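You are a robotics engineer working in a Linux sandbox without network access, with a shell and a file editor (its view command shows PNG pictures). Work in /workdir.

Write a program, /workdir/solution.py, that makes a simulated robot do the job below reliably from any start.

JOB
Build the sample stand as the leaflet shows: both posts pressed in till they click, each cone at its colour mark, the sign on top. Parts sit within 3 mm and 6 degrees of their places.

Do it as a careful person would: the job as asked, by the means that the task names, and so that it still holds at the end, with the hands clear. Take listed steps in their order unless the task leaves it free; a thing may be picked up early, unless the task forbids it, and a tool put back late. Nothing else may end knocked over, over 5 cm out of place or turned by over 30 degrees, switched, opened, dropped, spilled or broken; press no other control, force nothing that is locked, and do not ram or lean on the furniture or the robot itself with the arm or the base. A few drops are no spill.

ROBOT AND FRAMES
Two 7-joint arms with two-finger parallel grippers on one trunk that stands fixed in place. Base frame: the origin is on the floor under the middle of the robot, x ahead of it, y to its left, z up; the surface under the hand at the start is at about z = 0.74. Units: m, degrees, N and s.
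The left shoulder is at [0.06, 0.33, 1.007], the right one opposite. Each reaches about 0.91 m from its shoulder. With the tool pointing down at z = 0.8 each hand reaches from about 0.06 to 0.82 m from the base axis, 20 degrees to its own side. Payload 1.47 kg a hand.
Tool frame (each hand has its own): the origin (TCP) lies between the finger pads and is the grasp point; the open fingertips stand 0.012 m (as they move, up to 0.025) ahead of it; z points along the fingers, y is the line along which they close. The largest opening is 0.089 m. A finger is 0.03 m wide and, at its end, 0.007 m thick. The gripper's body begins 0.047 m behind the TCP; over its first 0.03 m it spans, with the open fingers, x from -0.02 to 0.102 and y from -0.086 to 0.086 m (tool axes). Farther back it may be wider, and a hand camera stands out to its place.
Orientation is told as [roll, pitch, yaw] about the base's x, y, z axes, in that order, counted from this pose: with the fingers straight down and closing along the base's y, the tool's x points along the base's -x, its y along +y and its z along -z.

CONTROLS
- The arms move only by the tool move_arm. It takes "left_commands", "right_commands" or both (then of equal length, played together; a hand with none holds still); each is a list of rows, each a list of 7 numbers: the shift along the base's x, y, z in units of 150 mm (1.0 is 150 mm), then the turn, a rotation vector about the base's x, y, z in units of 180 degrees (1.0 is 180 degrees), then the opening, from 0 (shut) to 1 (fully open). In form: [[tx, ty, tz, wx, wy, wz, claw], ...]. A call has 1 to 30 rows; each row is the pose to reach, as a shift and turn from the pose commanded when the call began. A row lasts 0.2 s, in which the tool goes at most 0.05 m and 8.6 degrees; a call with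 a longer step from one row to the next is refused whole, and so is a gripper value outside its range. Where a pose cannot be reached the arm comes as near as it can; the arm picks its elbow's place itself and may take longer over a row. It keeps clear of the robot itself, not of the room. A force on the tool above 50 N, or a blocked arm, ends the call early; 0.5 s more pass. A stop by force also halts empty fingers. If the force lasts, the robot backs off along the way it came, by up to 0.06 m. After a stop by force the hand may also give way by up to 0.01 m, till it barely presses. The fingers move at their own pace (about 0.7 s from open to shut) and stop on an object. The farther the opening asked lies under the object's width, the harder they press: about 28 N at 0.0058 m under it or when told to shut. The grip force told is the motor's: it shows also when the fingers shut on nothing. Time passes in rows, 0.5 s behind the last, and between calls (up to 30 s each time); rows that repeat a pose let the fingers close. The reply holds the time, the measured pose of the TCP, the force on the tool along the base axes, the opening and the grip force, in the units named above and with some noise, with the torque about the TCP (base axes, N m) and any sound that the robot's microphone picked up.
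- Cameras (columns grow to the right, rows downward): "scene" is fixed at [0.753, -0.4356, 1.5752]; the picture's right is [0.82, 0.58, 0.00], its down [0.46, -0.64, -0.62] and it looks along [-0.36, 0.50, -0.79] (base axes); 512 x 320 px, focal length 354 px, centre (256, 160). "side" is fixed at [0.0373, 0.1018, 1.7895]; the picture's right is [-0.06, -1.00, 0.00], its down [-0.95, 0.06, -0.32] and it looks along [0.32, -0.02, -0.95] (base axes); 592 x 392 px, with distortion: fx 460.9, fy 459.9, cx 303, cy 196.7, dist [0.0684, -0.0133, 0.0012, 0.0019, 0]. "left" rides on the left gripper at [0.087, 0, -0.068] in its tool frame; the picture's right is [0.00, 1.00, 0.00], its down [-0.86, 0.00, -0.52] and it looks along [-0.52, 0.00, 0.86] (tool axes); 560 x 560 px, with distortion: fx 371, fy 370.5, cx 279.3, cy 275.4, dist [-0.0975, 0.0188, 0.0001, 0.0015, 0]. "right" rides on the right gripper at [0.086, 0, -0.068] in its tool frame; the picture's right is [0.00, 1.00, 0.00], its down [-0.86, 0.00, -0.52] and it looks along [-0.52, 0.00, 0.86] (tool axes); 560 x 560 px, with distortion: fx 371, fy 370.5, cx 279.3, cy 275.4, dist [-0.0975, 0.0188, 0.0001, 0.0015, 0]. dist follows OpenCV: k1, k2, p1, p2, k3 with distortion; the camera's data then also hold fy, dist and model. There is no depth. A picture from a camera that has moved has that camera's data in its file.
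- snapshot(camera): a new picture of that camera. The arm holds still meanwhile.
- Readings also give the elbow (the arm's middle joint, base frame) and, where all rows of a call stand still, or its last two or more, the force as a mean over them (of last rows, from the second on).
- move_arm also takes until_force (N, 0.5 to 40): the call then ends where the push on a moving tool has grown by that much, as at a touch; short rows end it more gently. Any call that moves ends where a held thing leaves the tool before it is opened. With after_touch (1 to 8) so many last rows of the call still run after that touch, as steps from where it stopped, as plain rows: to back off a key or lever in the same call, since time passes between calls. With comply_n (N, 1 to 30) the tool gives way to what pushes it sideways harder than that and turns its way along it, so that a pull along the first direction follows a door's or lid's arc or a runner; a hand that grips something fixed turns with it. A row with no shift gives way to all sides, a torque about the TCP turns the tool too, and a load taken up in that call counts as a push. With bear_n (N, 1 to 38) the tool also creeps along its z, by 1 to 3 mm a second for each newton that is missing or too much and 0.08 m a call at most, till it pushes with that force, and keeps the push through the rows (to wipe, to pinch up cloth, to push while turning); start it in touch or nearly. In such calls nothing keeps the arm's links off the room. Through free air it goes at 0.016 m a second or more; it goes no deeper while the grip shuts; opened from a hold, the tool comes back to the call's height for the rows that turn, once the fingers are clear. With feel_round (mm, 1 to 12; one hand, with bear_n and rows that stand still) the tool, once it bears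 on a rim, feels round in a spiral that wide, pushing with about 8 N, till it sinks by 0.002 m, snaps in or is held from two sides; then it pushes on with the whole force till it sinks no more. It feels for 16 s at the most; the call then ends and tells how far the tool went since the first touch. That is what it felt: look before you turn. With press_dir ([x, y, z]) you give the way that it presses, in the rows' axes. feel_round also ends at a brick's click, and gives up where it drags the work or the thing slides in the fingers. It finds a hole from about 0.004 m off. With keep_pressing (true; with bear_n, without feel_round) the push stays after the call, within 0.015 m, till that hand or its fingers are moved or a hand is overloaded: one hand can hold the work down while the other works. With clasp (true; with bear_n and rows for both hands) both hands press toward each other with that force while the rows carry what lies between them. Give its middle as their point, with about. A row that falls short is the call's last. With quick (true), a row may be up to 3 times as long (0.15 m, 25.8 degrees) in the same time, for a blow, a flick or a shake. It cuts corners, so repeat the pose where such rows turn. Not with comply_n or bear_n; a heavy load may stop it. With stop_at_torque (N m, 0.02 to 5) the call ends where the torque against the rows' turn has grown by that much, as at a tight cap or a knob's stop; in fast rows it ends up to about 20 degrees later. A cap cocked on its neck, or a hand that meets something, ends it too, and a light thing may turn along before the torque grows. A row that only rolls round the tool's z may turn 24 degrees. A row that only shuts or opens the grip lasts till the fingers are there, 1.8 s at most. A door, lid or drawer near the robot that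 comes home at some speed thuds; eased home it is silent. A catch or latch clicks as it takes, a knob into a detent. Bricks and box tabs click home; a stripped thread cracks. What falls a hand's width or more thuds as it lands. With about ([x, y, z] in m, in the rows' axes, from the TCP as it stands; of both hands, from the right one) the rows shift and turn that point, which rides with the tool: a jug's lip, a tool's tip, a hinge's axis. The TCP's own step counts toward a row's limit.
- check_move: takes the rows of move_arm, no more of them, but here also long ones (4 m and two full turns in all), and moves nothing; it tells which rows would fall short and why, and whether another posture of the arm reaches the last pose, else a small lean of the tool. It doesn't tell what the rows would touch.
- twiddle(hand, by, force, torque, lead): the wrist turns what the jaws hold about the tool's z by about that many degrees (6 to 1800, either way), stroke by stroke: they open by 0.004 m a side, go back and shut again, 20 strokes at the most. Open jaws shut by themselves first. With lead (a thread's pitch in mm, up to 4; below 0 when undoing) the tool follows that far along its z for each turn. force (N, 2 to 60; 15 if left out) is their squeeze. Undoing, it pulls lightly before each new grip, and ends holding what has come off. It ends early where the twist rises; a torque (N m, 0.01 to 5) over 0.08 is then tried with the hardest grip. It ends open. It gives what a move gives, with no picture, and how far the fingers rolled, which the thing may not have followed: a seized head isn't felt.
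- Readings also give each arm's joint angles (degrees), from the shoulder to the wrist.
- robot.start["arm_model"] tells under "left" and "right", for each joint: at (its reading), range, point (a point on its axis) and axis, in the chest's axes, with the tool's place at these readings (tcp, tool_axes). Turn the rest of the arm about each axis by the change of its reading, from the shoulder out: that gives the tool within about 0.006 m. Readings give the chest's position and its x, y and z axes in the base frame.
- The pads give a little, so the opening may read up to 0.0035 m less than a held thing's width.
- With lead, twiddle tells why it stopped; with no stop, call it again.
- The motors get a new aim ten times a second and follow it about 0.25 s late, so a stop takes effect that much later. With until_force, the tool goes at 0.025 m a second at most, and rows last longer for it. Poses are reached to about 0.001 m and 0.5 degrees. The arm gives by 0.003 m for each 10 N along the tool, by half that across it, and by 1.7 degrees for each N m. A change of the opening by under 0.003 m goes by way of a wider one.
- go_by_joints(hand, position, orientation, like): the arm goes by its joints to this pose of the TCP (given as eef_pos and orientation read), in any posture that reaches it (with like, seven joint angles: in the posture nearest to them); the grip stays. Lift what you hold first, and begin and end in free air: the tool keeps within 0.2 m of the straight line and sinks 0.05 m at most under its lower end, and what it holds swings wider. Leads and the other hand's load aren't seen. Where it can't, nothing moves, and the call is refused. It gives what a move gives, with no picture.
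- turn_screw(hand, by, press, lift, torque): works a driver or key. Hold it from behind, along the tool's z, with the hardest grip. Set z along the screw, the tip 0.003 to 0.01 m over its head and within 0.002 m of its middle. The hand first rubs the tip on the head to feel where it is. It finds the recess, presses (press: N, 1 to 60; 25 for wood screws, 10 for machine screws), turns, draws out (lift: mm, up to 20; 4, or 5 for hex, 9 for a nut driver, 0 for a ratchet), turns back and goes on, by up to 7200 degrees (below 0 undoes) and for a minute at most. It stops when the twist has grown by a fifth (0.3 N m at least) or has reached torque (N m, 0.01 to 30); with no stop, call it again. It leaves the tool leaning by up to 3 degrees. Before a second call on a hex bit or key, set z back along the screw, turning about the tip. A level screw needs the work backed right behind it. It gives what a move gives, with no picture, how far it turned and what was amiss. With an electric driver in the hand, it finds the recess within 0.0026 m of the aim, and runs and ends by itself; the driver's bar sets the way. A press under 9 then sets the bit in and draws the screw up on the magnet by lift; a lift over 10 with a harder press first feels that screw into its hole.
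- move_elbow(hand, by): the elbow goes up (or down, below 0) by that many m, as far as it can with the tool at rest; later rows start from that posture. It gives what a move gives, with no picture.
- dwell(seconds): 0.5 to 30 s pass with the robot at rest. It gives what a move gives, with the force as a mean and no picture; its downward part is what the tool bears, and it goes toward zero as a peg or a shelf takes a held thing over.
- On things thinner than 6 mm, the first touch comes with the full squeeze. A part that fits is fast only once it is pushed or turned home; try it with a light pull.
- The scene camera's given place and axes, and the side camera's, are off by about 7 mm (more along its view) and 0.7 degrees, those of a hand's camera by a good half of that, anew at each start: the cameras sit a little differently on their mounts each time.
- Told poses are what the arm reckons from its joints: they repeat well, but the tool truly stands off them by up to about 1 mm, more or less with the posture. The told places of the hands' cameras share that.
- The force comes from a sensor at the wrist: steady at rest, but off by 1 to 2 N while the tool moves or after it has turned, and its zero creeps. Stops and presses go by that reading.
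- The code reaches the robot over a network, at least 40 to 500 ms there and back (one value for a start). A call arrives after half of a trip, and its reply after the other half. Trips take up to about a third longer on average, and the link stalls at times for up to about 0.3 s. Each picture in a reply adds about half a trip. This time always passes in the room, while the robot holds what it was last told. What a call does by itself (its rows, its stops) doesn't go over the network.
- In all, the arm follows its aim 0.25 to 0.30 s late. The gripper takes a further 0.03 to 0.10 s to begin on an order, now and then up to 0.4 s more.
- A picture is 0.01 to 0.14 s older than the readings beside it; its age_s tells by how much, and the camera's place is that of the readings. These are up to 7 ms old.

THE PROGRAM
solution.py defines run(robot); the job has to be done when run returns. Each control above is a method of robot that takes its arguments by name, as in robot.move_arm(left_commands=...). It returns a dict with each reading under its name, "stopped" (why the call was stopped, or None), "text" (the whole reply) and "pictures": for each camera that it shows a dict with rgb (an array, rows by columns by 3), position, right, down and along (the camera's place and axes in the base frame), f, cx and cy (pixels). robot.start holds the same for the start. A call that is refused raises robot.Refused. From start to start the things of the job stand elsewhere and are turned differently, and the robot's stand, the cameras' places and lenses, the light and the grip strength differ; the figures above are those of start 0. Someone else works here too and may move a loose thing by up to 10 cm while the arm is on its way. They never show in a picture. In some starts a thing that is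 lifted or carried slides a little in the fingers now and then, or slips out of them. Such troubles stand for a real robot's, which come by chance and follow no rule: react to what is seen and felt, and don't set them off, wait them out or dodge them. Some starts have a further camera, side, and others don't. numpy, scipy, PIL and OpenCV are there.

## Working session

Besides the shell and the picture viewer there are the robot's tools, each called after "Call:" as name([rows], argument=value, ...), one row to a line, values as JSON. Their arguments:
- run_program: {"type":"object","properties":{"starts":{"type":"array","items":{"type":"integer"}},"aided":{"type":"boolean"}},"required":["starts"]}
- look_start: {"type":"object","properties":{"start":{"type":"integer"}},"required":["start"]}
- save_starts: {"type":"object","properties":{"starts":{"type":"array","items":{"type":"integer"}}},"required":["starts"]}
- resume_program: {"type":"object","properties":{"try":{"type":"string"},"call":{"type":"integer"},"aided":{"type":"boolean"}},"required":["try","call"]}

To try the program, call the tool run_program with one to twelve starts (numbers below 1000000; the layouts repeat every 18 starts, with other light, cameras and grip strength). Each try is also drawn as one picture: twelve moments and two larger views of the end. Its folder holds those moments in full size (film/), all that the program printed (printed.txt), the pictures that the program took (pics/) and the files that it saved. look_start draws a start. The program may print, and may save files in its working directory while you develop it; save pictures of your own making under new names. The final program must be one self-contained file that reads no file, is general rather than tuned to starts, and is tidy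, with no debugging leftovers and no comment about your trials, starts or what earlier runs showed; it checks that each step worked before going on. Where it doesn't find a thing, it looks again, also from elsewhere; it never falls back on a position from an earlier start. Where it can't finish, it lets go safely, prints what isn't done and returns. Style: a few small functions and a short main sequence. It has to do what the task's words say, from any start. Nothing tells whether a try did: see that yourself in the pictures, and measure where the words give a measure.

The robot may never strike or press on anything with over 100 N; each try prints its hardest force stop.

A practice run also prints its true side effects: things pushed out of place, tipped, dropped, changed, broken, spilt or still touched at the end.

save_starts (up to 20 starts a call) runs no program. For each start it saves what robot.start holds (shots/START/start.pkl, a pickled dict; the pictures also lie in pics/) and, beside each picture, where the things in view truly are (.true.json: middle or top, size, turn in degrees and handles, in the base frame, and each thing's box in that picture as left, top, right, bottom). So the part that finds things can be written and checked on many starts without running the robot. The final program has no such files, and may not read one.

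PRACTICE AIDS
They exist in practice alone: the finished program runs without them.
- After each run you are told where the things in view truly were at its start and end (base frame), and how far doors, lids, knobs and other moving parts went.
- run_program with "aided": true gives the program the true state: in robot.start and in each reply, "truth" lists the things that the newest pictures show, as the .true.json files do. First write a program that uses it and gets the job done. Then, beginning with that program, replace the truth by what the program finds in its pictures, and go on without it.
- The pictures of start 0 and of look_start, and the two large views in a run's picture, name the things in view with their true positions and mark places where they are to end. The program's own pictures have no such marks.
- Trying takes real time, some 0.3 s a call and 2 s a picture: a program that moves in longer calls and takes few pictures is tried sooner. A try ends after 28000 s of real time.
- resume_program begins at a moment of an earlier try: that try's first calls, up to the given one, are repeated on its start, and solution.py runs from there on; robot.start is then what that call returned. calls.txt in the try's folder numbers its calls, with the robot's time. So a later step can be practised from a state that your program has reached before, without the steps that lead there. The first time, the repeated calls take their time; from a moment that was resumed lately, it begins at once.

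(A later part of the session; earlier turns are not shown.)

```bash
cd /workdir && cat src/c_arm.py src/d_cell.py
```

```text
# ---------------------------------------------------------------- moving

class Arm:
    """One arm with its gripper and its camera."""

    def __init__(self, robot, side):
        self.robot, self.side = robot, side
        self.outward = 1 if side == "left" else -1
        self.shoulder = np.array([0.06, 0.33 * self.outward, 1.007])
        self.home = pose((0.32, 0.47 * self.outward, 1.08), (0, 0, 75 * self.outward)) @ DOWN
        self.claw = 1.0
        self.part = self.grip = None  # what the fingers hold, and how
        self.mark_tints, self.sounds = [], ""
        told = self.read(robot.start)["pictures"][side]
        axes = Rotation.from_matrix(np.transpose([told["right"], told["down"], told["along"]]))
        self.mount = inv(self.tool) @ pose(told["position"], axes.as_rotvec(degrees=True))  # the camera in the tool's axes

    def read(self, reply):
        turn = Rotation.from_euler("xyz", reply[f"{self.side}_orientation"], degrees=True).as_rotvec(degrees=True)
        self.tool = pose(reply[f"{self.side}_eef_pos"], turn) @ DOWN
        self.opening = reply[f"{self.side}_opening"]
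        self.sounds += "".join(line for line in reply.get("text", "").splitlines() if "heard" in line)
        return reply

    def is_home(self):
        return apart(self.tool, self.home) < 0.02

    def look(self):
        data = self.robot.snapshot(camera=self.side)["pictures"][self.side]
        return Picture(data, self.tool, self.opening, self.mount)

    def bodies(self, tool):
        """The hand and what it holds, with the tool at this pose."""
        held = [Body(self.part.shape, tool @ self.grip.held)] if self.part else []
        return [hand(tool, self.opening)] + held

    def angles(self, tool):
        """The tool's lean, the bearing of the wrist from the shoulder, and the wrist's roll from that bearing."""
        lean = lean_of(-tool[:3, 2])
        upright = pose(turn=-lean) @ tool @ DOWN
        wrist = backed(tool, 0.247)[:3, 3] - self.shoulder
        bearing = np.degrees(np.arctan2(wrist[1], wrist[0]))
        return lean, bearing, (np.degrees(np.arctan2(upright[1, 0], upright[0, 0])) - bearing) % 360

    def stretch(self, tool):
        """The distance from the shoulder to the middle of the wrist, as a share of the arm's length."""
        wrist = backed(tool, 0.247)[:3, 3] - self.shoulder
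        return norm(wrist - 0.076 * unit(wrist - tool[:3, 2] * (wrist @ tool[:3, 2]))) / 0.625

    def way(self, waypoints, step=0.035, turn=7.5):
        """Poses on straight lines from the tool through the waypoints, with the wrist rolling the way that it can."""
        tools = []
        for start, end in zip([self.tool, *waypoints], waypoints):
            first, last = (np.r_[tool[:3, 3], lean, bearing + roll]
                           for tool in (start, end) for lean, bearing, roll in [self.angles(tool)])
            change = last - first
            count = int(max(norm(change[:3]) / step, (norm(change[3:6]) + abs(change[6])) / turn)) + 1
            tools += [pose(at[:3], at[3:6]) @ yawed(at[6]) @ DOWN for at in np.linspace(first, last, count + 1)[1:]]
        return tools

    def commands(self, tools):
        rows, turn = [], np.zeros(3)
        for tool in tools:
            shortest = turn_of(tool @ inv(self.tool))
            turn = min(shortest, shortest - 360 * unit(shortest), key=lambda onward: norm(onward - turn))
            rows.append([*(tool - self.tool)[:3, 3] / 0.15, *turn / 180, self.claw])
        return {f"{self.side}_commands": np.array(rows).tolist()}

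    def reaches(self, waypoints):
        try:
            return "fall short" not in self.robot.check_move(**self.commands(self.way(waypoints, 0.3, 45)))["text"]
        except self.robot.Refused:
            return False

    def play(self, tools, **options):
        """One call through these poses; tells whether it was stopped."""
        try:
            reply = self.read(self.robot.move_arm(**self.commands(tools), **options))
        except self.robot.Refused as refusal:
            raise Trouble(f"a move was refused ({refusal})")
        if self.part:
            self.part.pose = self.tool @ self.grip.held
            if self.opening < 0.5 * self.grip.width:
                self.part.lose()
                self.open(self.grip.width + 0.005)
                raise Trouble("it slipped out of the fingers")
        return bool(reply["stopped"])

    def move(self, *waypoints):
        """Goes through free air."""
        tools = self.way(waypoints) + [waypoints[-1]] * 2
        for some in np.array_split(tools, len(tools) // 22 + 1):
            if self.play(some) or apart(self.tool, some[-1]) > 0.01:
                raise Trouble("the arm did not get where it was sent")

    def feel_to(self, goal, force, step=0.002):
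        """Goes slowly to the goal, or till it touches something; tells whether it did touch."""
        tools = self.way([goal], step)
        return any(self.play(some, until_force=force) for some in np.array_split(tools, len(tools) // 30 + 1))

    def open(self, opening=FULL_OPENING):
        self.part, self.claw = None, min(1, opening / FULL_OPENING)
        if abs(self.opening - opening) > 0.002:
            self.play([self.tool])

    def grasp(self, part, grip):
        self.claw = 0
        self.play([self.tool])
        if not -max(0.008, 0.15 * grip.width) < self.opening - grip.width < 0.005 or self.opening < 0.5 * grip.width:
            raise Trouble("the fingers did not close on it")
        self.part, self.grip = part, grip._replace(width=self.opening)
        part.pose = self.tool @ grip.held

    def unwind(self):
        """Rises and goes aside by the joints, into a posture from which the whole table can be worked."""
        if self.tool[2, 3] < 1:
            self.feel_to(raised(self.tool, 1.05 - self.tool[2, 3]), 10, 0.005)
        self.open()
        for height in (0, 0.04, -0.04):
            with suppress(self.robot.Refused):
                return self.read(self.robot.go_by_joints(
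                    hand=self.side, position=[0.38, 0.40 * self.outward, 1.08 + height],
                    orientation=[0, 0, 45 * self.outward], like=[-10, -25, 0, 120, 0, 85, -145]))


def travel(arm, goal, obstacles):
    """Rises, crosses over at the lowest level that clears everything well, and comes down to the goal."""
    ways = []
    for level in np.arange(min(arm.tool[2, 3], goal[2, 3]), 1.16, 0.015):
        corners = [raised(tool, max(0, level - tool[2, 3])) for tool in (arm.tool, goal)]
        crossing = arm.way(corners, 0.015)[len(arm.way(corners[:1], 0.015)) - 1:]
        ways.append((min(min(lowest(body) - BOARD - 0.015, clearance(body, obstacles))
                         for tool in crossing for body in arm.bodies(tool)), corners))
        if ways[-1][0] > 0.015:
            break
    room, corners = max(ways, key=lambda way: way[0])
    if room < 0.003:
        raise Trouble("there is no free way")
    arm.move(*corners, goal)


# ---------------------------------------------------------------- the things on the table

# held: the part's pose in the tool's axes; passes: hand-overs that it needs before it can be seated
Grip = namedtuple("Grip", "held width passes")
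# least_share, least_views: what a sighting needs; rests: how it stands, and how it may lie; turns: those that leave it the same
# entry: how far over its seat it engages; aside: how far off it is held for the camera to see the stand
Kind = namedtuple("Kind", "shape least_share least_views rests turns grips entry aside", defaults=((), (), 0, 0))
ROUND, ENDWISE, LEANS = range(0, 360, 15), (0, 180), (0, 20, -20)


def grip_at(point, width, lean=0, depth=0.0, spin=0, roll=0, passes=0):
    """A grip across a part's y axis, rolled about its x axis, at a point that lies so deep ahead of the TCP."""
    tool = pose(point, (roll, 0, 0)) @ pose(turn=(0, lean, 0)) @ DOWN @ yawed(spin)
    return Grip(inv(backed(tool, depth)), width, passes)


def pickups(point, width, depth, leans=LEANS, square=0, roll=0, passes=1):
    """Grips for a part that has fallen; a hand that leans from the square direction stays higher."""
    return [grip_at(point, width, square + lean, depth + abs(lean) / 3600, spin, roll, passes)
            for lean in leans for spin in (0, 180)]


def post_grips():
    grips = [grip_at((0, 0, height), 0.013, lean) for height in (0.0495, 0.068) for lean in LEANS]
    for height in (-0.003, 0.019, 0.042, 0.065):
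        grips += pickups((0, 0, height), 0.013, 0.019 + height / 40, square=93, passes=1 + (height > 0.03))
    for height in (-0.045, -0.068):
        grips += pickups((0, 0, height), 0.022, 0.017, square=93)
    return grips


def plate_grips():
    grips = [grip_at((along, 0, 0), 0.058, lean, depth)
             for along in (0.012, 0.05, -0.05) for lean in LEANS for depth in (0.01, 0.019)]
    return grips + pickups((0.1, 0, 0), 0.058, 0.019, (0, 20, 40)) + pickups((0.031, 0.026, 0), 0.008, 0, roll=-90)


def cone_grips():
    grips = [grip_at((0, 0, 0.045), 0.054, lean) for lean in LEANS]
    for height in (-0.012, -0.035, -0.052, 0.012, 0.035, 0.052):
        width = min(0.055, 0.047 + 0.22 * height)
        grips += pickups((0, 0, height), width, 0.0135, (*LEANS, 35, -35), square=84, passes=1 + (height > 0.03))
    return grips + pickups((0, 0, -0.035), 0.038, 0, (20, 40), square=180)


def sign_grips():
    grips = [grip_at((-0.038, 0, 0.017 + abs(lean) / 8000), 0.0043, lean) for lean in LEANS]
    for width, depth, roll in ((0.022, 0.02, 0), (0.012, 0.019, 90), (0.012, 0.019, -90)):
        grips += pickups((0.111, 0, -0.02), width, depth, (0, 20, 40), roll=roll)
    return grips


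def resting(height, yaws=(0,), turn=(0, 0, 0)):
    return [yawed(yaw) @ pose((0, 0, height), turn) for yaw in yaws]


BASES = Kind(BASE, 0.6, 0.6, [resting(0.01, range(0, 360, 8))])
LEAFLETS = Kind(LEAFLET, 0.6, 0.3, [resting(0.1305, range(-120, -59, 4))])
POSTS = Kind(POST, 0.42, 1.1, [resting(0.0855), resting(0.009, range(0, 360, 8), (0, 93, 0))],
             ROUND, post_grips(), entry=0.014)
PLATES = Kind(PLATE, 0.65, 1.1, [resting(0.014, range(0, 180, 6)), resting(0.029, range(0, 360, 6), (70, 0, 0))],
              ENDWISE, plate_grips(), entry=0.104, aside=0.135)
CONES = Kind(CONE, 0.5, 1.1, [resting(0.05), resting(0.0217, range(0, 360, 12), (0, 83.6, 0)) + resting(0.05, turn=(0, 180, 0))],
             ROUND, cone_grips(), entry=0.053)
SIGNS = Kind(SIGN, 0.5, 1.1, [resting(0.028, range(0, 180, 6)), resting(0.009, range(0, 360, 6), (96, 0, 0))],
             ENDWISE, sign_grips(), entry=0.014, aside=0.08)


class Thing:
    def __init__(self, name, kind, seat=None, mark=None):
        self.name, self.kind, self.shape, self.mark = name, kind, kind.shape, mark
        self.seat = None if seat is None else pose(seat)  # in the base's axes
        self.pose, self.seated, self.clicked = None, False, False
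        self.lost_at, self.blocked = None, []  # where it was last; where the fingertips met something on their way to it
        self.drawn = 0  # how often it has been drawn into the open
        self.doubt = 0  # grows with each sighting that a closer look does not bear out

    def lose(self):
        if self.pose is not None:
            self.lost_at, self.pose = self.pose[:3, 3], None


class Cell:
    """The robot's arms, and what is known of the things around them."""

    def __init__(self, robot):
        self.arms = [Arm(robot, "left"), Arm(robot, "right")]
        self.base, self.leaflet = Thing("base", BASES), Thing("leaflet", LEAFLETS)
        self.posts = [Thing(f"post {i + 1}", POSTS, (x, 0, POST_LEVEL)) for i, x in enumerate(POST_PLACES)]
        self.plate, self.sign = Thing("hole plate", PLATES, (0, 0, PLATE_LEVEL)), Thing("sign", SIGNS, (0, 0, SIGN_LEVEL))
        self.cones = [Thing(f"cone {i + 1}", CONES, (x, 0, CONE_LEVEL), i) for i, x in enumerate(CONE_PLACES)]
        self.parts = [*self.posts, self.plate, *self.cones, self.sign]
        self.things = [self.base, self.leaflet, *self.parts]

    def known(self, *without):
        return [thing for thing in self.things
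                if thing not in without and (self.base if thing.seated else thing).pose is not None]

    def join(self, part):
        """From now on the part goes with the base; the posts and the plate become part of its shape."""
        part.seated = True
        for shape, members in ((BASE_WITH_POSTS, self.posts), (BASE_WITH_PLATE, [self.plate])):
            if part is members[-1]:
                self.base.shape, self.things = shape, [thing for thing in self.things if thing not in members]

    def other(self, arm):
        return self.arms[arm is self.arms[0]]

    def around(self, arm, *without):
        """What this arm must keep clear of."""
        other = self.other(arm)
        return self.known(arm.part, *without) + ([] if other.is_home() else [hand(other.tool, other.opening)])

    def seat(self, part):
        if self.base.pose is None:
            raise Trouble("the base is nowhere to be seen")
        return self.base.pose @ part.seat

    def put(self, thing, frame, weight=1.0):
        """Notes where a thing is, with this weight if it has hardly moved; what sits in the base goes with the base."""
        if thing.pose is not None and abs(apply(frame - thing.pose, thing.shape.cloud)).max() < 0.004:
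            frame = nudged(thing.pose, weight * np.r_[(frame - thing.pose)[:3, 3], turn_of(frame @ inv(thing.pose))])
        thing.pose = frame
        for part in self.parts:
            if part.seated:
                part.pose = self.seat(part)

    def arms_for(self, place):
        """The free arms, the nearer first; one that is out already counts as a little nearer."""
        free = [arm for arm in self.arms if not arm.part]
        return sorted(free, key=lambda arm: norm(arm.shoulder - place) + 0.12 * arm.is_home())

    def holders(self):
        return [arm for arm in self.arms if arm.part]

    def send(self, arm, goal):
        """Brings a hand to a pose high over the table; an empty one that does not get there starts anew from aside."""
        try:
            travel(arm, goal, self.around(arm))
        except Trouble:
            if arm.part:
                raise
            arm.unwind()
            travel(arm, goal, self.around(arm))

    def park(self, arm):
        if not arm.is_home():
            self.send(arm, arm.home)


# ---------------------------------------------------------------- finding

VIEW_LEVEL = 1.05
SEARCH_SPOTS = [(0.48, 0.05), (0.48, 0.05), (0.35, 0.3), (0.55, 0.3), (0.58, -0.05),
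                (0.55, -0.3), (0.4, -0.4), (0.33, -0.2), (0.3, 0)]


def view(cell, arm, spot, roll, slant=0.0, back=0.0):
    """A picture of a spot on the table from above; the hand stands slant, or as much as it must, toward the shoulder."""
    inward = unit((arm.shoulder - spot) * (1, 1, 0))
    yaw = np.degrees(np.arctan2(-inward[1], -inward[0])) + arm.outward * roll
    for pull in np.arange(slant, 0.8, 0.02):
        place = np.r_[(spot + pull * inward)[:2], VIEW_LEVEL]
        tool = pose(place, lean_of(unit(min(pull, 0.13) * inward + (0, 0, 0.29)))) @ yawed(yaw) @ DOWN @ pose((back, 0, 0))
        if arm.stretch(tool) < 0.95 and tool[0, 3] < 0.6:
            break
    cell.park(cell.other(arm))
    cell.send(arm, tool)
    arm.open()
    return arm.look()


def mark_of(arm, pictures, frame, screens):
    """The number of the base's mark whose colour a cone at this frame has."""
    wall = abs(CONE.cloud[:, 2]) < 0.04
    outward = unit(unit(CONE.cloud[wall] * (1, 1, 0)) - (0, 0, 0.11))
    hue = tint(pictures, apply(frame, CONE.cloud[wall]), outward @ frame[:3, :3].T, screens)
    return None if hue is None else np.argmin(abs(np.array(arm.mark_tints) - hue))


def has_room(cell, thing, frame, others):
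    """Whether a thing can be at this frame: not in the table nor in another thing; cones give way, the leaflet is hollow."""
    body, give = Body(thing.shape, frame), {LEAFLET: 0.02, CONE: 0.012}
    seats = [Body(part.shape, cell.seat(part)) for part in cell.parts if part.kind is thing.kind]
    if thing is cell.base or clearance(body, seats) < 0:
        others = [other for other in others if other.kind is thing.kind]
    return lowest(body) > TABLE - 0.012 and all(clearance(body, [other]) > -give.get(other.shape, 0.005) for other in others)


def accept(cell, arm, thing, pictures, sightings, others, least_share, least_views):
    """Takes the clearest sighting that can be this thing; tells whether there was one."""
    for sighting in sorted(sightings, key=lambda sighting: -sighting.share):
        if (sighting.share < least_share + thing.doubt or sighting.views < least_views
                or not has_room(cell, thing, sighting.pose, others)):
            continue
        mark = None if thing.mark is None else mark_of(arm, pictures, sighting.pose, others)
        if mark == thing.mark or mark is None and thing.pose is not None and apart(thing.pose, sighting.pose) < 0.02:
            cell.put(thing, levelled(sighting.pose), 0.1 if thing is cell.base else 1)
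            return True
    return False


def confirm(cell, arm, thing, pictures):
    """Whether the pictures show the thing about where it was or, if it has been lost, in its seat."""
    if thing.pose is None and (thing.lost_at is None or thing.seat is None):
        return False
    others = cell.known(thing)
    frame, least_share = (cell.seat(thing), 0.55) if thing.pose is None else (thing.pose, thing.kind.least_share)
    return accept(cell, arm, thing, pictures, [track(pictures, thing.shape, frame, others)], others, least_share, 0.3)


def discover(cell, arm, things, pictures, finders):
    """Searches the pictures for things whose place is not known, first as they stand, then as they lie."""
    missing = list(things)
    for finder, lying, kind in product(finders, (False, True), (BASES, LEAFLETS, PLATES, SIGNS, POSTS, CONES)):
        wanted = [thing for thing in missing if thing.kind is kind]
        if wanted and lying < len(kind.rests) and kind.least_views < len(pictures):
            sightings = finder(pictures, wanted[0].shape, kind.rests[lying], cell.known(*missing))
            least_share = max(kind.least_share, 0.58 if lying or finder is find_fallen else 0)
            for thing in wanted:
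                if accept(cell, arm, thing, pictures, sightings, cell.known(*missing), least_share, kind.least_views):
                    missing.remove(thing)


def keep_track(cell, arm, besides, pictures):
    """Notes where the other loose things in the newest picture are; tells whether they are all where they were."""
    in_view = [thing for thing in cell.known(besides, cell.leaflet, cell.other(arm).part) if not thing.seated
               and pictures[-1].shows(apply(thing.pose, thing.shape.cloud), cell.known(thing)).mean() > 0.8]
    moved = [thing for thing in in_view if not confirm(cell, arm, thing, pictures[-1:])]
    discover(cell, arm, moved, pictures[-2:], [find_standing])
    return not moved


def locate(cell, thing):
    """Looks where a thing was and then all over the table, till a further look confirms it; returns that picture."""
    last = thing.lost_at if thing.pose is None else thing.pose[:3, 3]
    spots = ([] if last is None else [last] * 3) + [np.r_[spot, TABLE] for spot in SEARCH_SPOTS]
    arm, pictures = cell.arms_for(spots[0])[0], []
    for _, roll in zip(range(16), cycle((50, 140, 200, 100))):
        if thing.pose is None and not spots:
            break
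        spot = spots.pop(0) if thing.pose is None else thing.pose[:3, 3]
        if spot[1] * arm.outward < -0.25 and arm.mark_tints and not cell.other(arm).part:
            arm, pictures = cell.other(arm), []
        pictures = [*(pictures[-2:] if arm.mark_tints else []), view(cell, arm, spot, roll, back=0.06)]
        steady = thing is cell.base or keep_track(cell, arm, thing, pictures)
        if not confirm(cell, arm, thing, pictures[-1:]):
            thing.lose()
            discover(cell, arm, [thing], pictures, [find_standing, find_fallen] if thing in cell.parts else [find_standing])
        elif steady or len(pictures) > 1:
            return pictures[-1]
    raise Trouble(f"the {thing.name} is nowhere to be seen")


def calibrate_camera(cell, arm):
    """Learns how the arm's camera sits on the hand and how the base's marks look in it; returns the pictures."""
    for _ in range(3):
        pictures = [view(cell, arm, cell.base.pose[:3, 3] + (ahead, outward * arm.outward, 0), roll, slant)
                    for ahead, outward, roll, slant in
                    ((0, -0.11, 40, 0), (0, 0, 100, 0.15), (0, 0.1, 210, 0.13), (-0.08, 0.03, 130, 0), (0.02, 0.12, 35, 0))]
        sightings = [track([picture], BASE, cell.base.pose, spread=RESTING) for picture in pictures]
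        clear = [pair for pair in zip(pictures, sightings) if pair[1].share > 0.65 and pair[1].views > 0.5]
        if len(clear) >= 4:
            offset, base = calibrate(*zip(*clear))
            cell.put(cell.base, levelled(base), 0.5 if cell.other(arm).mark_tints else 1)
            arm.mount = arm.mount @ offset
            for picture in pictures:
                picture.camera = picture.camera @ offset
            patches = [apply(base, grid(0.002, 4) * (6, 1, 0) + mark.mean(0)) for mark in MARKS]
            arm.mark_tints = [tint(pictures, patch, (0, 0, 1)) for patch in patches]
            return pictures
        locate(cell, cell.base)
    raise Trouble("the base does not show clearly")


def survey(cell):
    """Calibrates both cameras and finds every part."""
    for arm in cell.arms:
        arm.unwind()
    locate(cell, cell.base)
    for arm, likely in zip(cell.arms, ([*cell.posts, cell.plate], [*cell.cones, cell.sign])):
        pictures = calibrate_camera(cell, arm)
        if cell.leaflet.pose is None:
            discover(cell, arm, [cell.leaflet], pictures[::4], [find_standing])
        pictures = pictures[2:] + [view(cell, arm, cell.base.pose[:3, 3] + (0, 0.25 * arm.outward, 0), 90)]
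        discover(cell, arm, likely, pictures, [find_standing])
    for part in cell.parts:
        if part.pose is None:
            locate(cell, part)
```

```bash
cd /workdir && cat src/e_task.py src/z_dev.py; cat lg.sh res.py
```

```text
# ---------------------------------------------------------------- planning

TAKING_GAP, LEAVING_GAP = 0.009, 0.006  # between each pad and the part


def clear_opening(width, gap):
    return min(FULL_OPENING, width + 2 * gap)


def holds(cell, arm, part, frame, grip, gap, rise):
    """The tool poses, with their costs and the handiest first, at which a hand has the part at this frame."""
    floor, options = min(BOARD, lowest(Body(part.shape, frame))) + 0.0005, []
    for tool in (frame @ yawed(turn) @ inv(grip.held) for turn in part.kind.turns):
        lean, _, roll = arm.angles(tool)
        stretch = max(arm.stretch(tool), arm.stretch(raised(tool, rise)))
        if norm(lean) > 50 or not 25 < roll < 335 or stretch > 1:
            continue
        hands = [hand(tool, grip.width), hand(tool, clear_opening(grip.width, gap))]
        room = min(clearance(body, cell.known(part)) for body in hands)
        if room > 0.002 and min(map(lowest, hands)) > floor:
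            cost = norm(lean) / 15 + 20 * max(0, stretch - 0.9) + max(0, 0.02 - room) / 0.005
            options.append((cost + abs((arm.outward * roll) % 360 - 100) / 150, tool))
    return sorted(options, key=lambda option: option[0])


def seat_holds(cell, arm, part, grip):
    options = [] if grip.passes else holds(cell, arm, part, cell.seat(part), grip, LEAVING_GAP, part.kind.entry + 0.04)
    return [tool for _, tool in options]


def tips(tool, width):
    """Where the fingertips are on their way round something this wide."""
    return apply(tool, [(0, side * (width / 2 + TAKING_GAP), 0.02) for side in (-1, 1)])


def setbacks(part, grip, tool):
    """How often the fingers have met something at about the places where they would go now."""
    return sum(norm(tips(tool, grip.width)[:, None] - met, axis=2).min(1).max() < 0.016 for met in part.blocked)


def second_grips(cell, taker, part, first):
    """The best grips that fit on the part beside the first one, each with its tool pose in the part's axes."""
    giving, options = hand(inv(first.held), clear_opening(first.width, LEAVING_GAP)), []
    for second in part.kind.grips:
        if 0 < second.passes < first.passes or seat_holds(cell, taker, part, second):
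            for taking in (yawed(turn) @ inv(second.held) for turn in part.kind.turns):
                room = clearance(giving, [hand(taking, clear_opening(second.width, TAKING_GAP))])
                if room > 0.005 and giving.pose[:3, 2] @ taking[:3, 2] < 0.7:
                    awkward = abs(giving.pose[:3, 0] @ taking[:3, 1]) + 2 * abs(taking[2, 0])
                    options.append((3 * second.passes + awkward - 50 * room, second, taking))
    return [option[1:] for option in sorted(options, key=lambda option: option[0])[:8]]


def meetings(cell, giver, part, first):
    """Yields ways to pass a part on in the air: the giver's tool pose, and the other hand's grip and tool pose."""
    taker, giving = cell.other(giver), inv(first.held)
    for second, taking in second_grips(cell, taker, part, first):
        toward, down = unit(giving[:3, 2] - taking[:3, 2]), unit(giving[:3, 2] + taking[:3, 2])
        between = np.eye(4)
        between[:3] = np.transpose([np.cross(toward, -down), toward, -down, (giving + taking)[:3, 3] / 2])
        for height, x, y, swing in product(np.arange(0.9, 1.07, 0.04), (0.45, 0.35), (0, 0.12, -0.12), (0, 25, -25)):
            frame = pose((x, y, height), (0, 0, 90 + 90 * giver.outward + swing)) @ inv(between)
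            tools = {giver: frame @ giving, taker: frame @ taking}
            bodies = [Body(part.shape, frame), *(hand(tool, FULL_OPENING) for tool in tools.values())]
            if (all(30 < arm.angles(tool)[2] < 330 and 0.42 < arm.stretch(tool) < 0.95 for arm, tool in tools.items())
                    and all(lowest(body) > BOARD + 0.05 and clearance(body, cell.known(part)) > 0.025 for body in bodies)):
                yield tools[giver], second, tools[taker]
                break


def plan_pick(cell, part):
    """The arm, grip and tool pose to take the part with, such that this hand can seat it or pass it on; else None."""
    picks = [((setbacks(part, grip, tool), max(passing, grip.passes), cost + 2 * rank + number / 20), arm, grip, tool)
             for rank, arm in enumerate(cell.arms_for(part.pose[:3, 3]))
             for number, grip in enumerate(part.kind.grips)
             for cost, tool in holds(cell, arm, part, part.pose, grip, TAKING_GAP, 0.06)[:7:3]
             for passing in {bool(grip.passes), True}]
    for (_, passing, _), arm, grip, tool in sorted(picks, key=lambda pick: pick[0]):
        onward = [way[0] for way in meetings(cell, arm, part, grip)] if passing else seat_holds(cell, arm, part, grip)
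        for goal in onward[:4:3]:
            cell.park(cell.other(arm))
            if arm.reaches([backed(tool, 0.06), tool, raised(tool, 0.06), raised(goal, 0.05), goal]):
                return arm, grip, tool
    return None


# ---------------------------------------------------------------- handling

def aim(cell, arm, part, held):
    """Looks at the part from close by; returns the tool pose at which the hand has it in this way."""
    sighting = track([arm.look()], part.shape, part.pose, cell.around(arm, part))
    if sighting.share < 0.85 * part.kind.least_share:
        part.doubt = min(0.12, part.doubt + 0.04)
        raise Trouble("it is no longer where it was")
    spin = turn_of(inv(part.pose) @ sighting.pose)[2] if part.kind.turns is ROUND else 0
    part.pose = levelled(sighting.pose) @ yawed(-spin)
    return part.pose @ inv(held)


def take(cell, arm, part, grip, tool):
    """Closes the fingers on the part, after feeling that their tips have room to do so."""
    held, opening = inv(tool) @ part.pose, clear_opening(grip.width, TAKING_GAP)
    spare = finger_length(grip.width) - finger_length(opening) + 0.002
    travel(arm, backed(tool, 0.06), cell.around(arm))
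    arm.open(opening)
    try:
        tool = aim(cell, arm, part, held)
        arm.feel_to(backed(tool, 0.055), 5)
        arm.feel_to(backed(tool, -spare), 4, 0.004)
        tool = aim(cell, arm, part, held)
        short = max(0, (inv(arm.tool) @ tool)[2, 3] + spare)
        if short > 0.005 + 0.002 * len(part.blocked) or arm.feel_to(backed(tool, short), 8):
            part.blocked.append(tips(tool, grip.width))
            raise Trouble("the fingers met something on their way")
        arm.grasp(part, grip._replace(held=raised(held, short)))
    except Trouble:
        let_go(arm, opening)
        raise
    part.clicked, part.blocked, part.doubt = False, [], 0


def touches(cell, arm, part, shift):
    """Yields tool poses with the shut fingertips just over the part, from which they have room to draw it by this shift."""
    cloud = apply(part.pose, part.shape.cloud[part.shape.cloud[:, part.shape.long_axis].argsort()])
    tops = [piece[piece[:, 2].argmax()] for piece in np.array_split(cloud, 9)]
    heading = yawed(np.degrees(np.arctan2(shift[1], shift[0])))
    for lean, top, yaw in product((0, 30), sorted(tops, key=lambda top: norm(top - part.pose[:3, 3])), (0, 180, 90, 270)):
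        tool = backed(pose(top + (0, 0, 0.012)) @ heading @ pose(turn=(0, lean, 0)) @ yawed(yaw) @ DOWN, finger_length(0))
        way = [raised(tool, 0.05), raised(tool, -0.01), pose(shift) @ tool]
        if (25 < arm.angles(tool)[2] < 335 and arm.stretch(tool) < 1
                and all(clearance(hand(at, 0), cell.known(part)) > 0.002 for at in way) and arm.reaches(way)):
            yield tool


def draw_out(cell, part):
    """Draws a part that the fingers cannot get round into the open, with the shut fingertips on top of it."""
    shifts = sorted(circle(0.04, 0, sides=12), key=lambda shift: -sum(
        clearance(Body(part.shape, pose(share * shift) @ part.pose), cell.known(part)) for share in (0.25, 0.5, 1)))
    shift, part.drawn, part.blocked = shifts[part.drawn % 6], part.drawn + 1, []
    for arm in cell.arms_for(part.pose[:3, 3]):
        cell.park(cell.other(arm))
        for tool in touches(cell, arm, part, shift):
            travel(arm, raised(tool, 0.05), cell.around(arm))
            arm.open(0)
            if arm.feel_to(raised(tool, -0.02), 3, 0.003):
                arm.play([arm.tool] * 3 + arm.way([pose(shift) @ arm.tool], 0.003), bear_n=4, press_dir=[0, 0, -1], comply_n=12)
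            return arm.move(raised(arm.tool, 0.06))
    raise Trouble("the fingers cannot get at it")


def let_go(arm, opening):
    """Opens the fingers and draws the hand back."""
    arm.open(opening)
    arm.move(backed(arm.tool, 0.05))


def lift(cell, arm):
    """Lifts what the hand holds, after drawing it out from under the leaflet if it lies there."""
    if cell.leaflet.pose is not None and clearance(arm.part, [cell.leaflet]) < 0:
        away = unit((arm.part.pose - cell.leaflet.pose)[:3, 3] * (1, 1, 0))
        arm.feel_to(pose(0.035 * away + (0, 0, 0.008)) @ arm.tool, 8)
    arm.move(raised(arm.tool, 0.04))


def check_load(arm):
    """Measures how the part lies in the fingers now; returns the picture."""
    picture = arm.look()
    sighting = track_held(picture, arm.part.shape, arm.part.pose, 5 if arm.part.kind is CONES else 0)
    if sighting.share < arm.part.kind.least_share:
        raise Trouble("it does not lie properly in the fingers")
    arm.part.pose, arm.grip = sighting.pose, arm.grip._replace(held=inv(arm.tool) @ sighting.pose)
    return picture


def hand_over(cell, giver, part):
    """Passes the part to the other hand, in a grip that can seat it."""
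    taker = cell.other(giver)
    for giving, grip, taking in meetings(cell, giver, part, giver.grip):
        if giver.reaches([raised(giver.tool, 0.04), giving, backed(giving, 0.05)]):
            held = inv(taking) @ giving @ giver.grip.held
            travel(giver, giving, cell.around(giver))
            check_load(giver)
            taking = part.pose @ inv(held)
            if taker.reaches([backed(taking, 0.06), taking]):
                take(cell, taker, part, grip, taking)
                return let_go(giver, clear_opening(giver.opening, LEAVING_GAP))
    raise Trouble("it cannot be passed to the other hand")


def measure_stand(cell, picture, weight):
    sighting = track([picture], cell.base.shape, cell.base.pose, cell.known(cell.base))
    if sighting.share > 0.5:
        cell.put(cell.base, levelled(sighting.pose), weight)
    elif sighting.views > 0.1:
        locate(cell, cell.base)
        raise Trouble("the base was not where it had been")


def insert(arm, part, goal):
    """Lowers the part into its seat, trying a little to each side where it catches; tells whether it got there."""
    start, arm.sounds = arm.tool, ""
    for tried, shift in enumerate([np.zeros(3), *circle(0.002, 0, sides=6)]):
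        line = pose(shift) @ start
        if tried:
            arm.feel_to(raised(line, (arm.tool - line)[2, 3] + 0.005), 8)
        arm.feel_to(raised(line, (goal - line)[2, 3] - 0.005), 4)
        if (arm.tool - goal)[2, 3] < 0.004:
            return True
    return False


def press_home(arm):
    """Presses a post down till it is heard to click."""
    for force in (8, 14):
        if "snap" not in arm.sounds:
            arm.feel_to(raised(arm.tool, -0.006), force, 0.001)
    arm.part.clicked = "snap" in arm.sounds


def fit_in(cell, arm, part, tool):
    """Carries the held part to the stand, lines it up by what the camera shows, lowers it and lets go."""
    entry, front = part.kind.entry, cell.base.pose[:3, 1] * -np.sign(cell.base.pose[0, 1])
    turned = inv(cell.base.pose) @ tool @ arm.grip.held
    travel(arm, pose(part.kind.aside * front) @ raised(tool, entry + 0.02), cell.around(arm))
    measure_stand(cell, check_load(arm), 0.4 if part.kind.aside else 0.7)
    seat = cell.base.pose @ turned
    if part.kind.aside:
        arm.move(raised(seat @ inv(arm.grip.held), entry + 0.02))
        check_load(arm)
    arm.move(raised(seat @ inv(arm.grip.held), entry + 0.005))
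    if not insert(arm, part, seat @ inv(arm.grip.held)):
        arm.move(raised(arm.tool, max(0.02, entry + 0.02 - (part.pose - seat)[2, 3])))
        raise Trouble("it caught on its way in")
    if part.kind is POSTS:
        press_home(arm)
    let_go(arm, clear_opening(arm.opening, LEAVING_GAP))


def set_aside(cell, arm, place):
    """Sets the held part down gently at this place."""
    part = arm.part
    tools = [tool for _, tool in holds(cell, arm, part, place, arm.grip, LEAVING_GAP, 0.04)]
    tool = tools[0] if tools else pose((place - part.pose)[:3, 3] * (1, 1, 0)) @ arm.tool
    height = lowest(Body(part.shape, tool @ arm.grip.held)) - BOARD
    try:
        travel(arm, raised(tool, 0.05 - height), cell.around(arm))
    finally:
        if arm.part:
            arm.feel_to(raised(arm.tool, TABLE - 0.003 - lowest(part)), 3, 0.003)
        let_go(arm, clear_opening(arm.opening, LEAVING_GAP))


def deliver(cell, arm, part):
    """One try to seat the held part, or else to pass it to the other hand."""
    cell.park(cell.other(arm))
    check_load(arm)
    for tool in seat_holds(cell, arm, part, arm.grip)[:6]:
        if arm.reaches([raised(tool, part.kind.entry + 0.04), tool]):
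            return fit_in(cell, arm, part, tool)
    hand_over(cell, arm, part)


def move_part(cell, part, aside=None):
    """Takes the part and brings it into its seat, or to a place aside; what cannot be seated is set down again."""
    part.seated, origin = False, part.pose
    pick = plan_pick(cell, part)
    if pick is None or len(part.blocked) > 2:
        return draw_out(cell, part)
    arm, grip, tool = pick
    take(cell, arm, part, grip, tool)
    try:
        lift(cell, arm)
        for _ in range(6 if aside is None else 0):
            for arm in cell.holders():
                attempt(part, deliver, cell, arm, part)
    finally:
        for arm in cell.holders():
            set_aside(cell, arm, origin if aside is None else aside)


def attempt(part, step, *arguments):
    try:
        step(*arguments)
    except Trouble as trouble:
        print(f"{part.name}: {trouble}")


def is_seated(cell, part):
    error = inv(cell.seat(part)) @ part.pose
    return (norm(error[:2, 3]) < 0.004 and abs(error[2, 3]) < 0.005 and norm(lean_of(error[:3, 2])) < 5
            and (part.kind.turns is ROUND or abs(error[0, 1]) < 0.05) and (part.clicked or part.kind is not POSTS))


def is_centred(cell, cone, picture, tolerance):
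    """Whether a cone stands in the middle of its hole, measured against the stand in the same picture."""
    seat = track([picture], cell.base.shape, cell.base.pose, cell.known(cell.base)).pose @ cone.seat
    level = raised(cone.pose, (seat - cone.pose)[2, 3])
    return apart(fit([picture], CONE, level, (0.003, 0.003, 0.0007, 2, 2, 1), cell.known(cone)).pose, seat) < tolerance


def is_in_place(cell, part, tolerance):
    """Looks at a part; tells whether it is in its seat."""
    part.seated = False
    picture = locate(cell, part)
    if is_seated(cell, part) and (part.kind is not CONES or is_centred(cell, part, picture, tolerance)):
        cell.join(part)
    return part.seated


def mount(cell, part):
    """Works on a part till a look at it shows it in its seat."""
    tries = 0
    while not is_in_place(cell, part, min(0.002 + 0.0005 * tries, 0.004)):
        if tries == 12:
            raise Trouble(f"the {part.name} could not be put in its place")
        if tries:
            locate(cell, cell.base)
        attempt(part, move_part, cell, part)
        tries += 1


def build(cell):
    """The leaflet's steps; the sign comes off again if a last look shows that a cone has been disturbed."""
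    cones, spare_place = sorted(cell.cones, key=lambda cone: cone.pose[2, 2] > 0.9), cell.sign.pose  # lying ones first
    for part in [*cell.posts, cell.plate, *cones]:
        mount(cell, part)
    for again in range(3):
        if again:
            attempt(cell.sign, move_part, cell, cell.sign, spare_place)
        for part in [*cones, cell.sign]:
            mount(cell, part)
        if all(is_in_place(cell, cone, 0.003) for cone in cones):
            return
    raise Trouble("a cone does not stay in its place")


def run(robot):
    cell = Cell(robot)
    try:
        survey(cell)
        build(cell)
        print("The stand is built.")
    except Exception as trouble:
        print(f"Stopped: {trouble}. Not in place:", ", ".join(part.name for part in cell.parts if not part.seated))
    try:
        for arm in cell.arms:
            cell.park(arm)
    except Trouble as trouble:
        print(f"The hands could not be parked: {trouble}.")


# ================================================================ development hooks
import pickle as _pk, time as _tm, traceback as _tb
_log = open("log.txt", "w"); _txt = open("text.txt", "w"); _rec = []; _st = {"pic": 0, "calls": 0, "clock": 0, "truth": {}}
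def L(*a): print(f"[{_st['calls']} {_st['clock']:.0f}s cpu{_tm.process_time():.0f}]", *a, file=_log, flush=True)
def fm(T): return f"({T[0,3]:.4f},{T[1,3]:.4f},{T[2,3]:.4f}) tilt{norm(lean_of(T[:3,2])):.1f} yaw{np.degrees(np.arctan2(T[1,0],T[0,0])):.1f}"
class _Robot:
    def __init__(s, r): s.r = r; s.start = r.start; s.Refused = r.Refused
    def __getattr__(s, name):
        def call(**kw):
            _st["calls"] += 1
            try: r = getattr(s.r, name)(**kw)
            except s.r.Refused as e: L(name, "REFUSED", e); raise
            _st["clock"] = r.get("clock", _st["clock"]); _txt.write(f"--- {_st['calls']} {name}\n" + "\n".join(l for l in r["text"].split("\n") if not l.startswith("chest")) + "\n"); _txt.flush()
            if name == "check_move":
                if "fall short" in r["text"]: L("check", r["text"][:260].replace("\n", " "))
            elif name != "snapshot":
                h = kw.get("hand") or ("left" if "left_commands" in kw else "right")
                ex = [l[:330 if "feel_round" in kw else 60] for l in r["text"].split("\n") if not l.startswith(("left", "right", "chest", "clock"))]
                L(" ", h[0], len(kw.get(h + "_commands", [])), {k: v for k, v in kw.items() if "commands" not in k and k not in ("like", "hand", "press_dir")} or "", r[h + "_eef_pos"], r[h + "_orientation"], "F", r[h + "_wrist_force"], "w", r[h + "_opening"], *ex)
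            return r
        return call
_look = Arm.look
def _look2(s):
    r = s.robot.snapshot(camera=s.side); d = r["pictures"][s.side]; _st["pic"] += 1
    p = Picture(d, s.tool, s.opening, s.mount); p.n = _st["pic"]
    _rec.append(dict(n=p.n, data={**{k: v for k, v in d.items() if k != "rgb"}, "png": cv2.imencode(".png", np.asarray(d["rgb"]))[1]}, tool=s.tool, opening=s.opening, mount=s.mount, side=s.side, truth=r.get("truth"),
                     known=[(t.name, t.pose, t.seated) for t in [_st["cell"].base, _st["cell"].leaflet, *_st["cell"].parts] if t.pose is not None], load=s.part and s.grip.held))
    L("  picture", p.n); return p
Arm.look = _look2
_names = {id(v): k for k, v in list(globals().items()) if isinstance(v, Shape)}
def _wrap(name, before=None, after=None):
    f = globals()[name]
    def g(*a, **k):
        if before: L(name, before(*a, **k))
        try: r = f(*a, **k)
        except Trouble as t: L(name, "TROUBLE", t); raise
        if after and after(r, *a, **k) != []: L(name, "->", after(r, *a, **k))
        return r
    globals()[name] = g
def _sg(s): return f"{fm(s.pose)} share {s.share:.2f} views {s.views:.1f}"
_wrap("track", after=lambda r, P, sh, *a, **k: f"{_names[id(sh)]} {_sg(r)}")
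_wrap("track_held", after=lambda r, p, sh, f, k: f"{_names[id(sh)]} {_sg(r)} moved(tool) {((inv(p.fingers.pose) @ (r.pose - f))[:3, 3] * 1e3).round(1)} {(p.fingers.pose[:3, :3].T @ turn_of(r.pose @ inv(f))).round(1)}")
_wrap("calibrate", after=lambda r, *a: f"{(r[0][:3, 3] * 1e3).round(1)} {turn_of(r[0]).round(2)} {fm(r[1])}")
_wrap("accept", after=lambda r, c, a, t, P, S, *x: S and f"{t.name} {r and fm(t.pose)} of " + " ".join(f"{s.share:.2f}/{s.views:.1f}" for s in sorted(S, key=lambda s: -s.share)[:5]))
_wrap("mount", before=lambda c, p, *a: "=========== " + p.name)
_wrap("plan_pick", after=lambda r, c, p: r and f"{r[0].side} grip {[g is r[1] for g in p.kind.grips].index(True)} {fm(r[2] @ DOWN)}")
_wrap("hand_over", before=lambda *a: "")
_wrap("insert", before=lambda a, p, g, *x: f"goal {fm(g @ DOWN)} off {((a.tool - g)[:3, 3] * 1e3).round(1)} {turn_of(a.tool @ inv(g)).round(2)}", after=lambda r, a, p, g, *x: f"{r} off {((a.tool - g)[:3, 3] * 1e3).round(1)} {turn_of(a.tool @ inv(g)).round(2)}")
_wrap("is_seated", after=lambda r, c, p: f"{r} {((inv(c.seat(p)) @ p.pose)[:3, 3] * 1e3).round(1)}")
_wrap("mark_of", after=lambda r, a, *x: f"{r}")
_wrap("tint", after=lambda r, *x: r and round(float(r), 2))
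_wrap("measure_stand", after=lambda r, c, *p: fm(c.base.pose))
_wrap("is_centred", after=lambda r, *a: f"{r}")
for _n in ("draw_out", "take", "fit_in", "locate", "set_aside", "travel"): _wrap(_n)
_cell_init = Cell.__init__
def _ci(s, r): _cell_init(s, r); _st["cell"] = s
Cell.__init__ = _ci
_run = run
_survey, _mnt = survey, mount
def _tbw(f):
    def g(*a):
        try: return f(*a)
        except Trouble: raise
        except Exception: L(_tb.format_exc()); print(_tb.format_exc()[-900:]); raise
    return g
survey, mount = _tbw(survey), _tbw(mount)
def run(robot):
    try: _run(_Robot(robot))
    except Exception: L(_tb.format_exc()); print(_tb.format_exc()[-900:])
    finally:
        _pk.dump(_rec, open("rec.pkl", "wb")); print("calls", _st["calls"], "pictures", _st["pic"], "clock", _st["clock"], "cpu", round(_tm.process_time()))
#!/bin/bash
# lg.sh RUN [from call] [to call] [all]: key lines of a run's log
awk -v a=${2:-0} -v b=${3:-99999} '{c=substr($1,2)+0; if (c>=a && c<=b) print}' /workdir/runs/$1*/log.txt | { if [ -z "$4" ]; then grep -v "^\[[^]]*\]   [lr] [0-9]* .*w 0\.[0-9]*$\|  picture\|accept -> .* (0\."; else cat; fi; } | grep -v "tint\|mark_of" | sed 's/ [0-9]*s cpu[0-9]*\]/]/; s/stopped in row/STOP/; s/ tilt0.0//; s/{.until_force.: \([0-9]*\)}/uf\1/' | cut -c1-${W:-175}
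"""res.py RUN CALL [extra code]: dev build that resumes with the knowledge the run had at its first picture after CALL"""
import re,subprocess
from dv import *
run,call=sys.argv[1],int(sys.argv[2]); log=open(glob.glob(f'runs/{run}*/log.txt')[0]).read()
pics=[(int(c),int(n)) for c,n in re.findall(r'^\[(\d+) .*picture (\d+)',log,re.M)]
n=next((n for c,n in pics if c>call),pics[-1][1]); R=pickle.load(open(glob.glob(f'runs/{run}*/rec.pkl')[0],'rb')); r=R[n-1]
tints=[float(x) for x in re.findall(r'calibrate ->.*\n.*tint -> (\S+)\n.*tint -> (\S+)\n.*tint -> (\S+)',log) for x in x]
if not tints: old=open(glob.glob(f'runs/{run}*/solution.py')[0]).read(); S=eval(re.search(r'^_S = (.*)$',old,re.M)[1]); tints=S['tints']; mounts=S['mounts']
else: mounts={x['side']:x['mount'].round(7).tolist() for x in R if not np.allclose(x['mount'],np.eye(4))}
S=dict(known=[(a,T.round(7).tolist(),bool(s)) for a,T,s in r['known']],mounts=mounts,tints=tints)
open('extra.py','w').write(f'''
_S = {S!r}
_ri = _Robot.__init__
def _ri2(s, r):
    _ri(s, r); fake = dict(right=(1, 0, 0), down=(0, 1, 0), along=(0, 0, 1), position=(0, 0, 0))
    s.start = {{**r.start, "pictures": dict(left=fake, right=fake)}}
_Robot.__init__ = _ri2
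def survey(cell):
    for k, arm in enumerate(cell.arms):
        arm.mount, arm.mark_tints = np.array(_S["mounts"][arm.side]), _S["tints"][3 * k:3 * k + 3]
        arm.claw = min(1, arm.opening / FULL_OPENING)
    for name, T, seated in _S["known"]:
        for t in [cell.base, cell.leaflet, *cell.parts]:
            if t.name == name: t.pose, t.seated, t.clicked = np.array(T), seated, seated
    for t in cell.parts:
        if t.seated: cell.join(t)
    _after(cell)
    for t in cell.cones:
        if t.pose is None: t.pose = pose(t.lost_at)
def _after(cell): pass
_mount = mount
def mount(cell, part):
    if part.name in _skip: _skip.remove(part.name)
    else: _mount(cell, part)
_skip = [n for n, T, s in _S["known"] if s for _ in range(2 if n[:4] == "cone" and all(s for n, T, s in _S["known"] if n[:4] == "cone") else 1)]
'''+'\n'.join(sys.argv[3:])+'\n')
subprocess.run(['./mk.sh','extra.py']); print('picture',n,[(a,s) for a,T,s in r['known'] if s])
```

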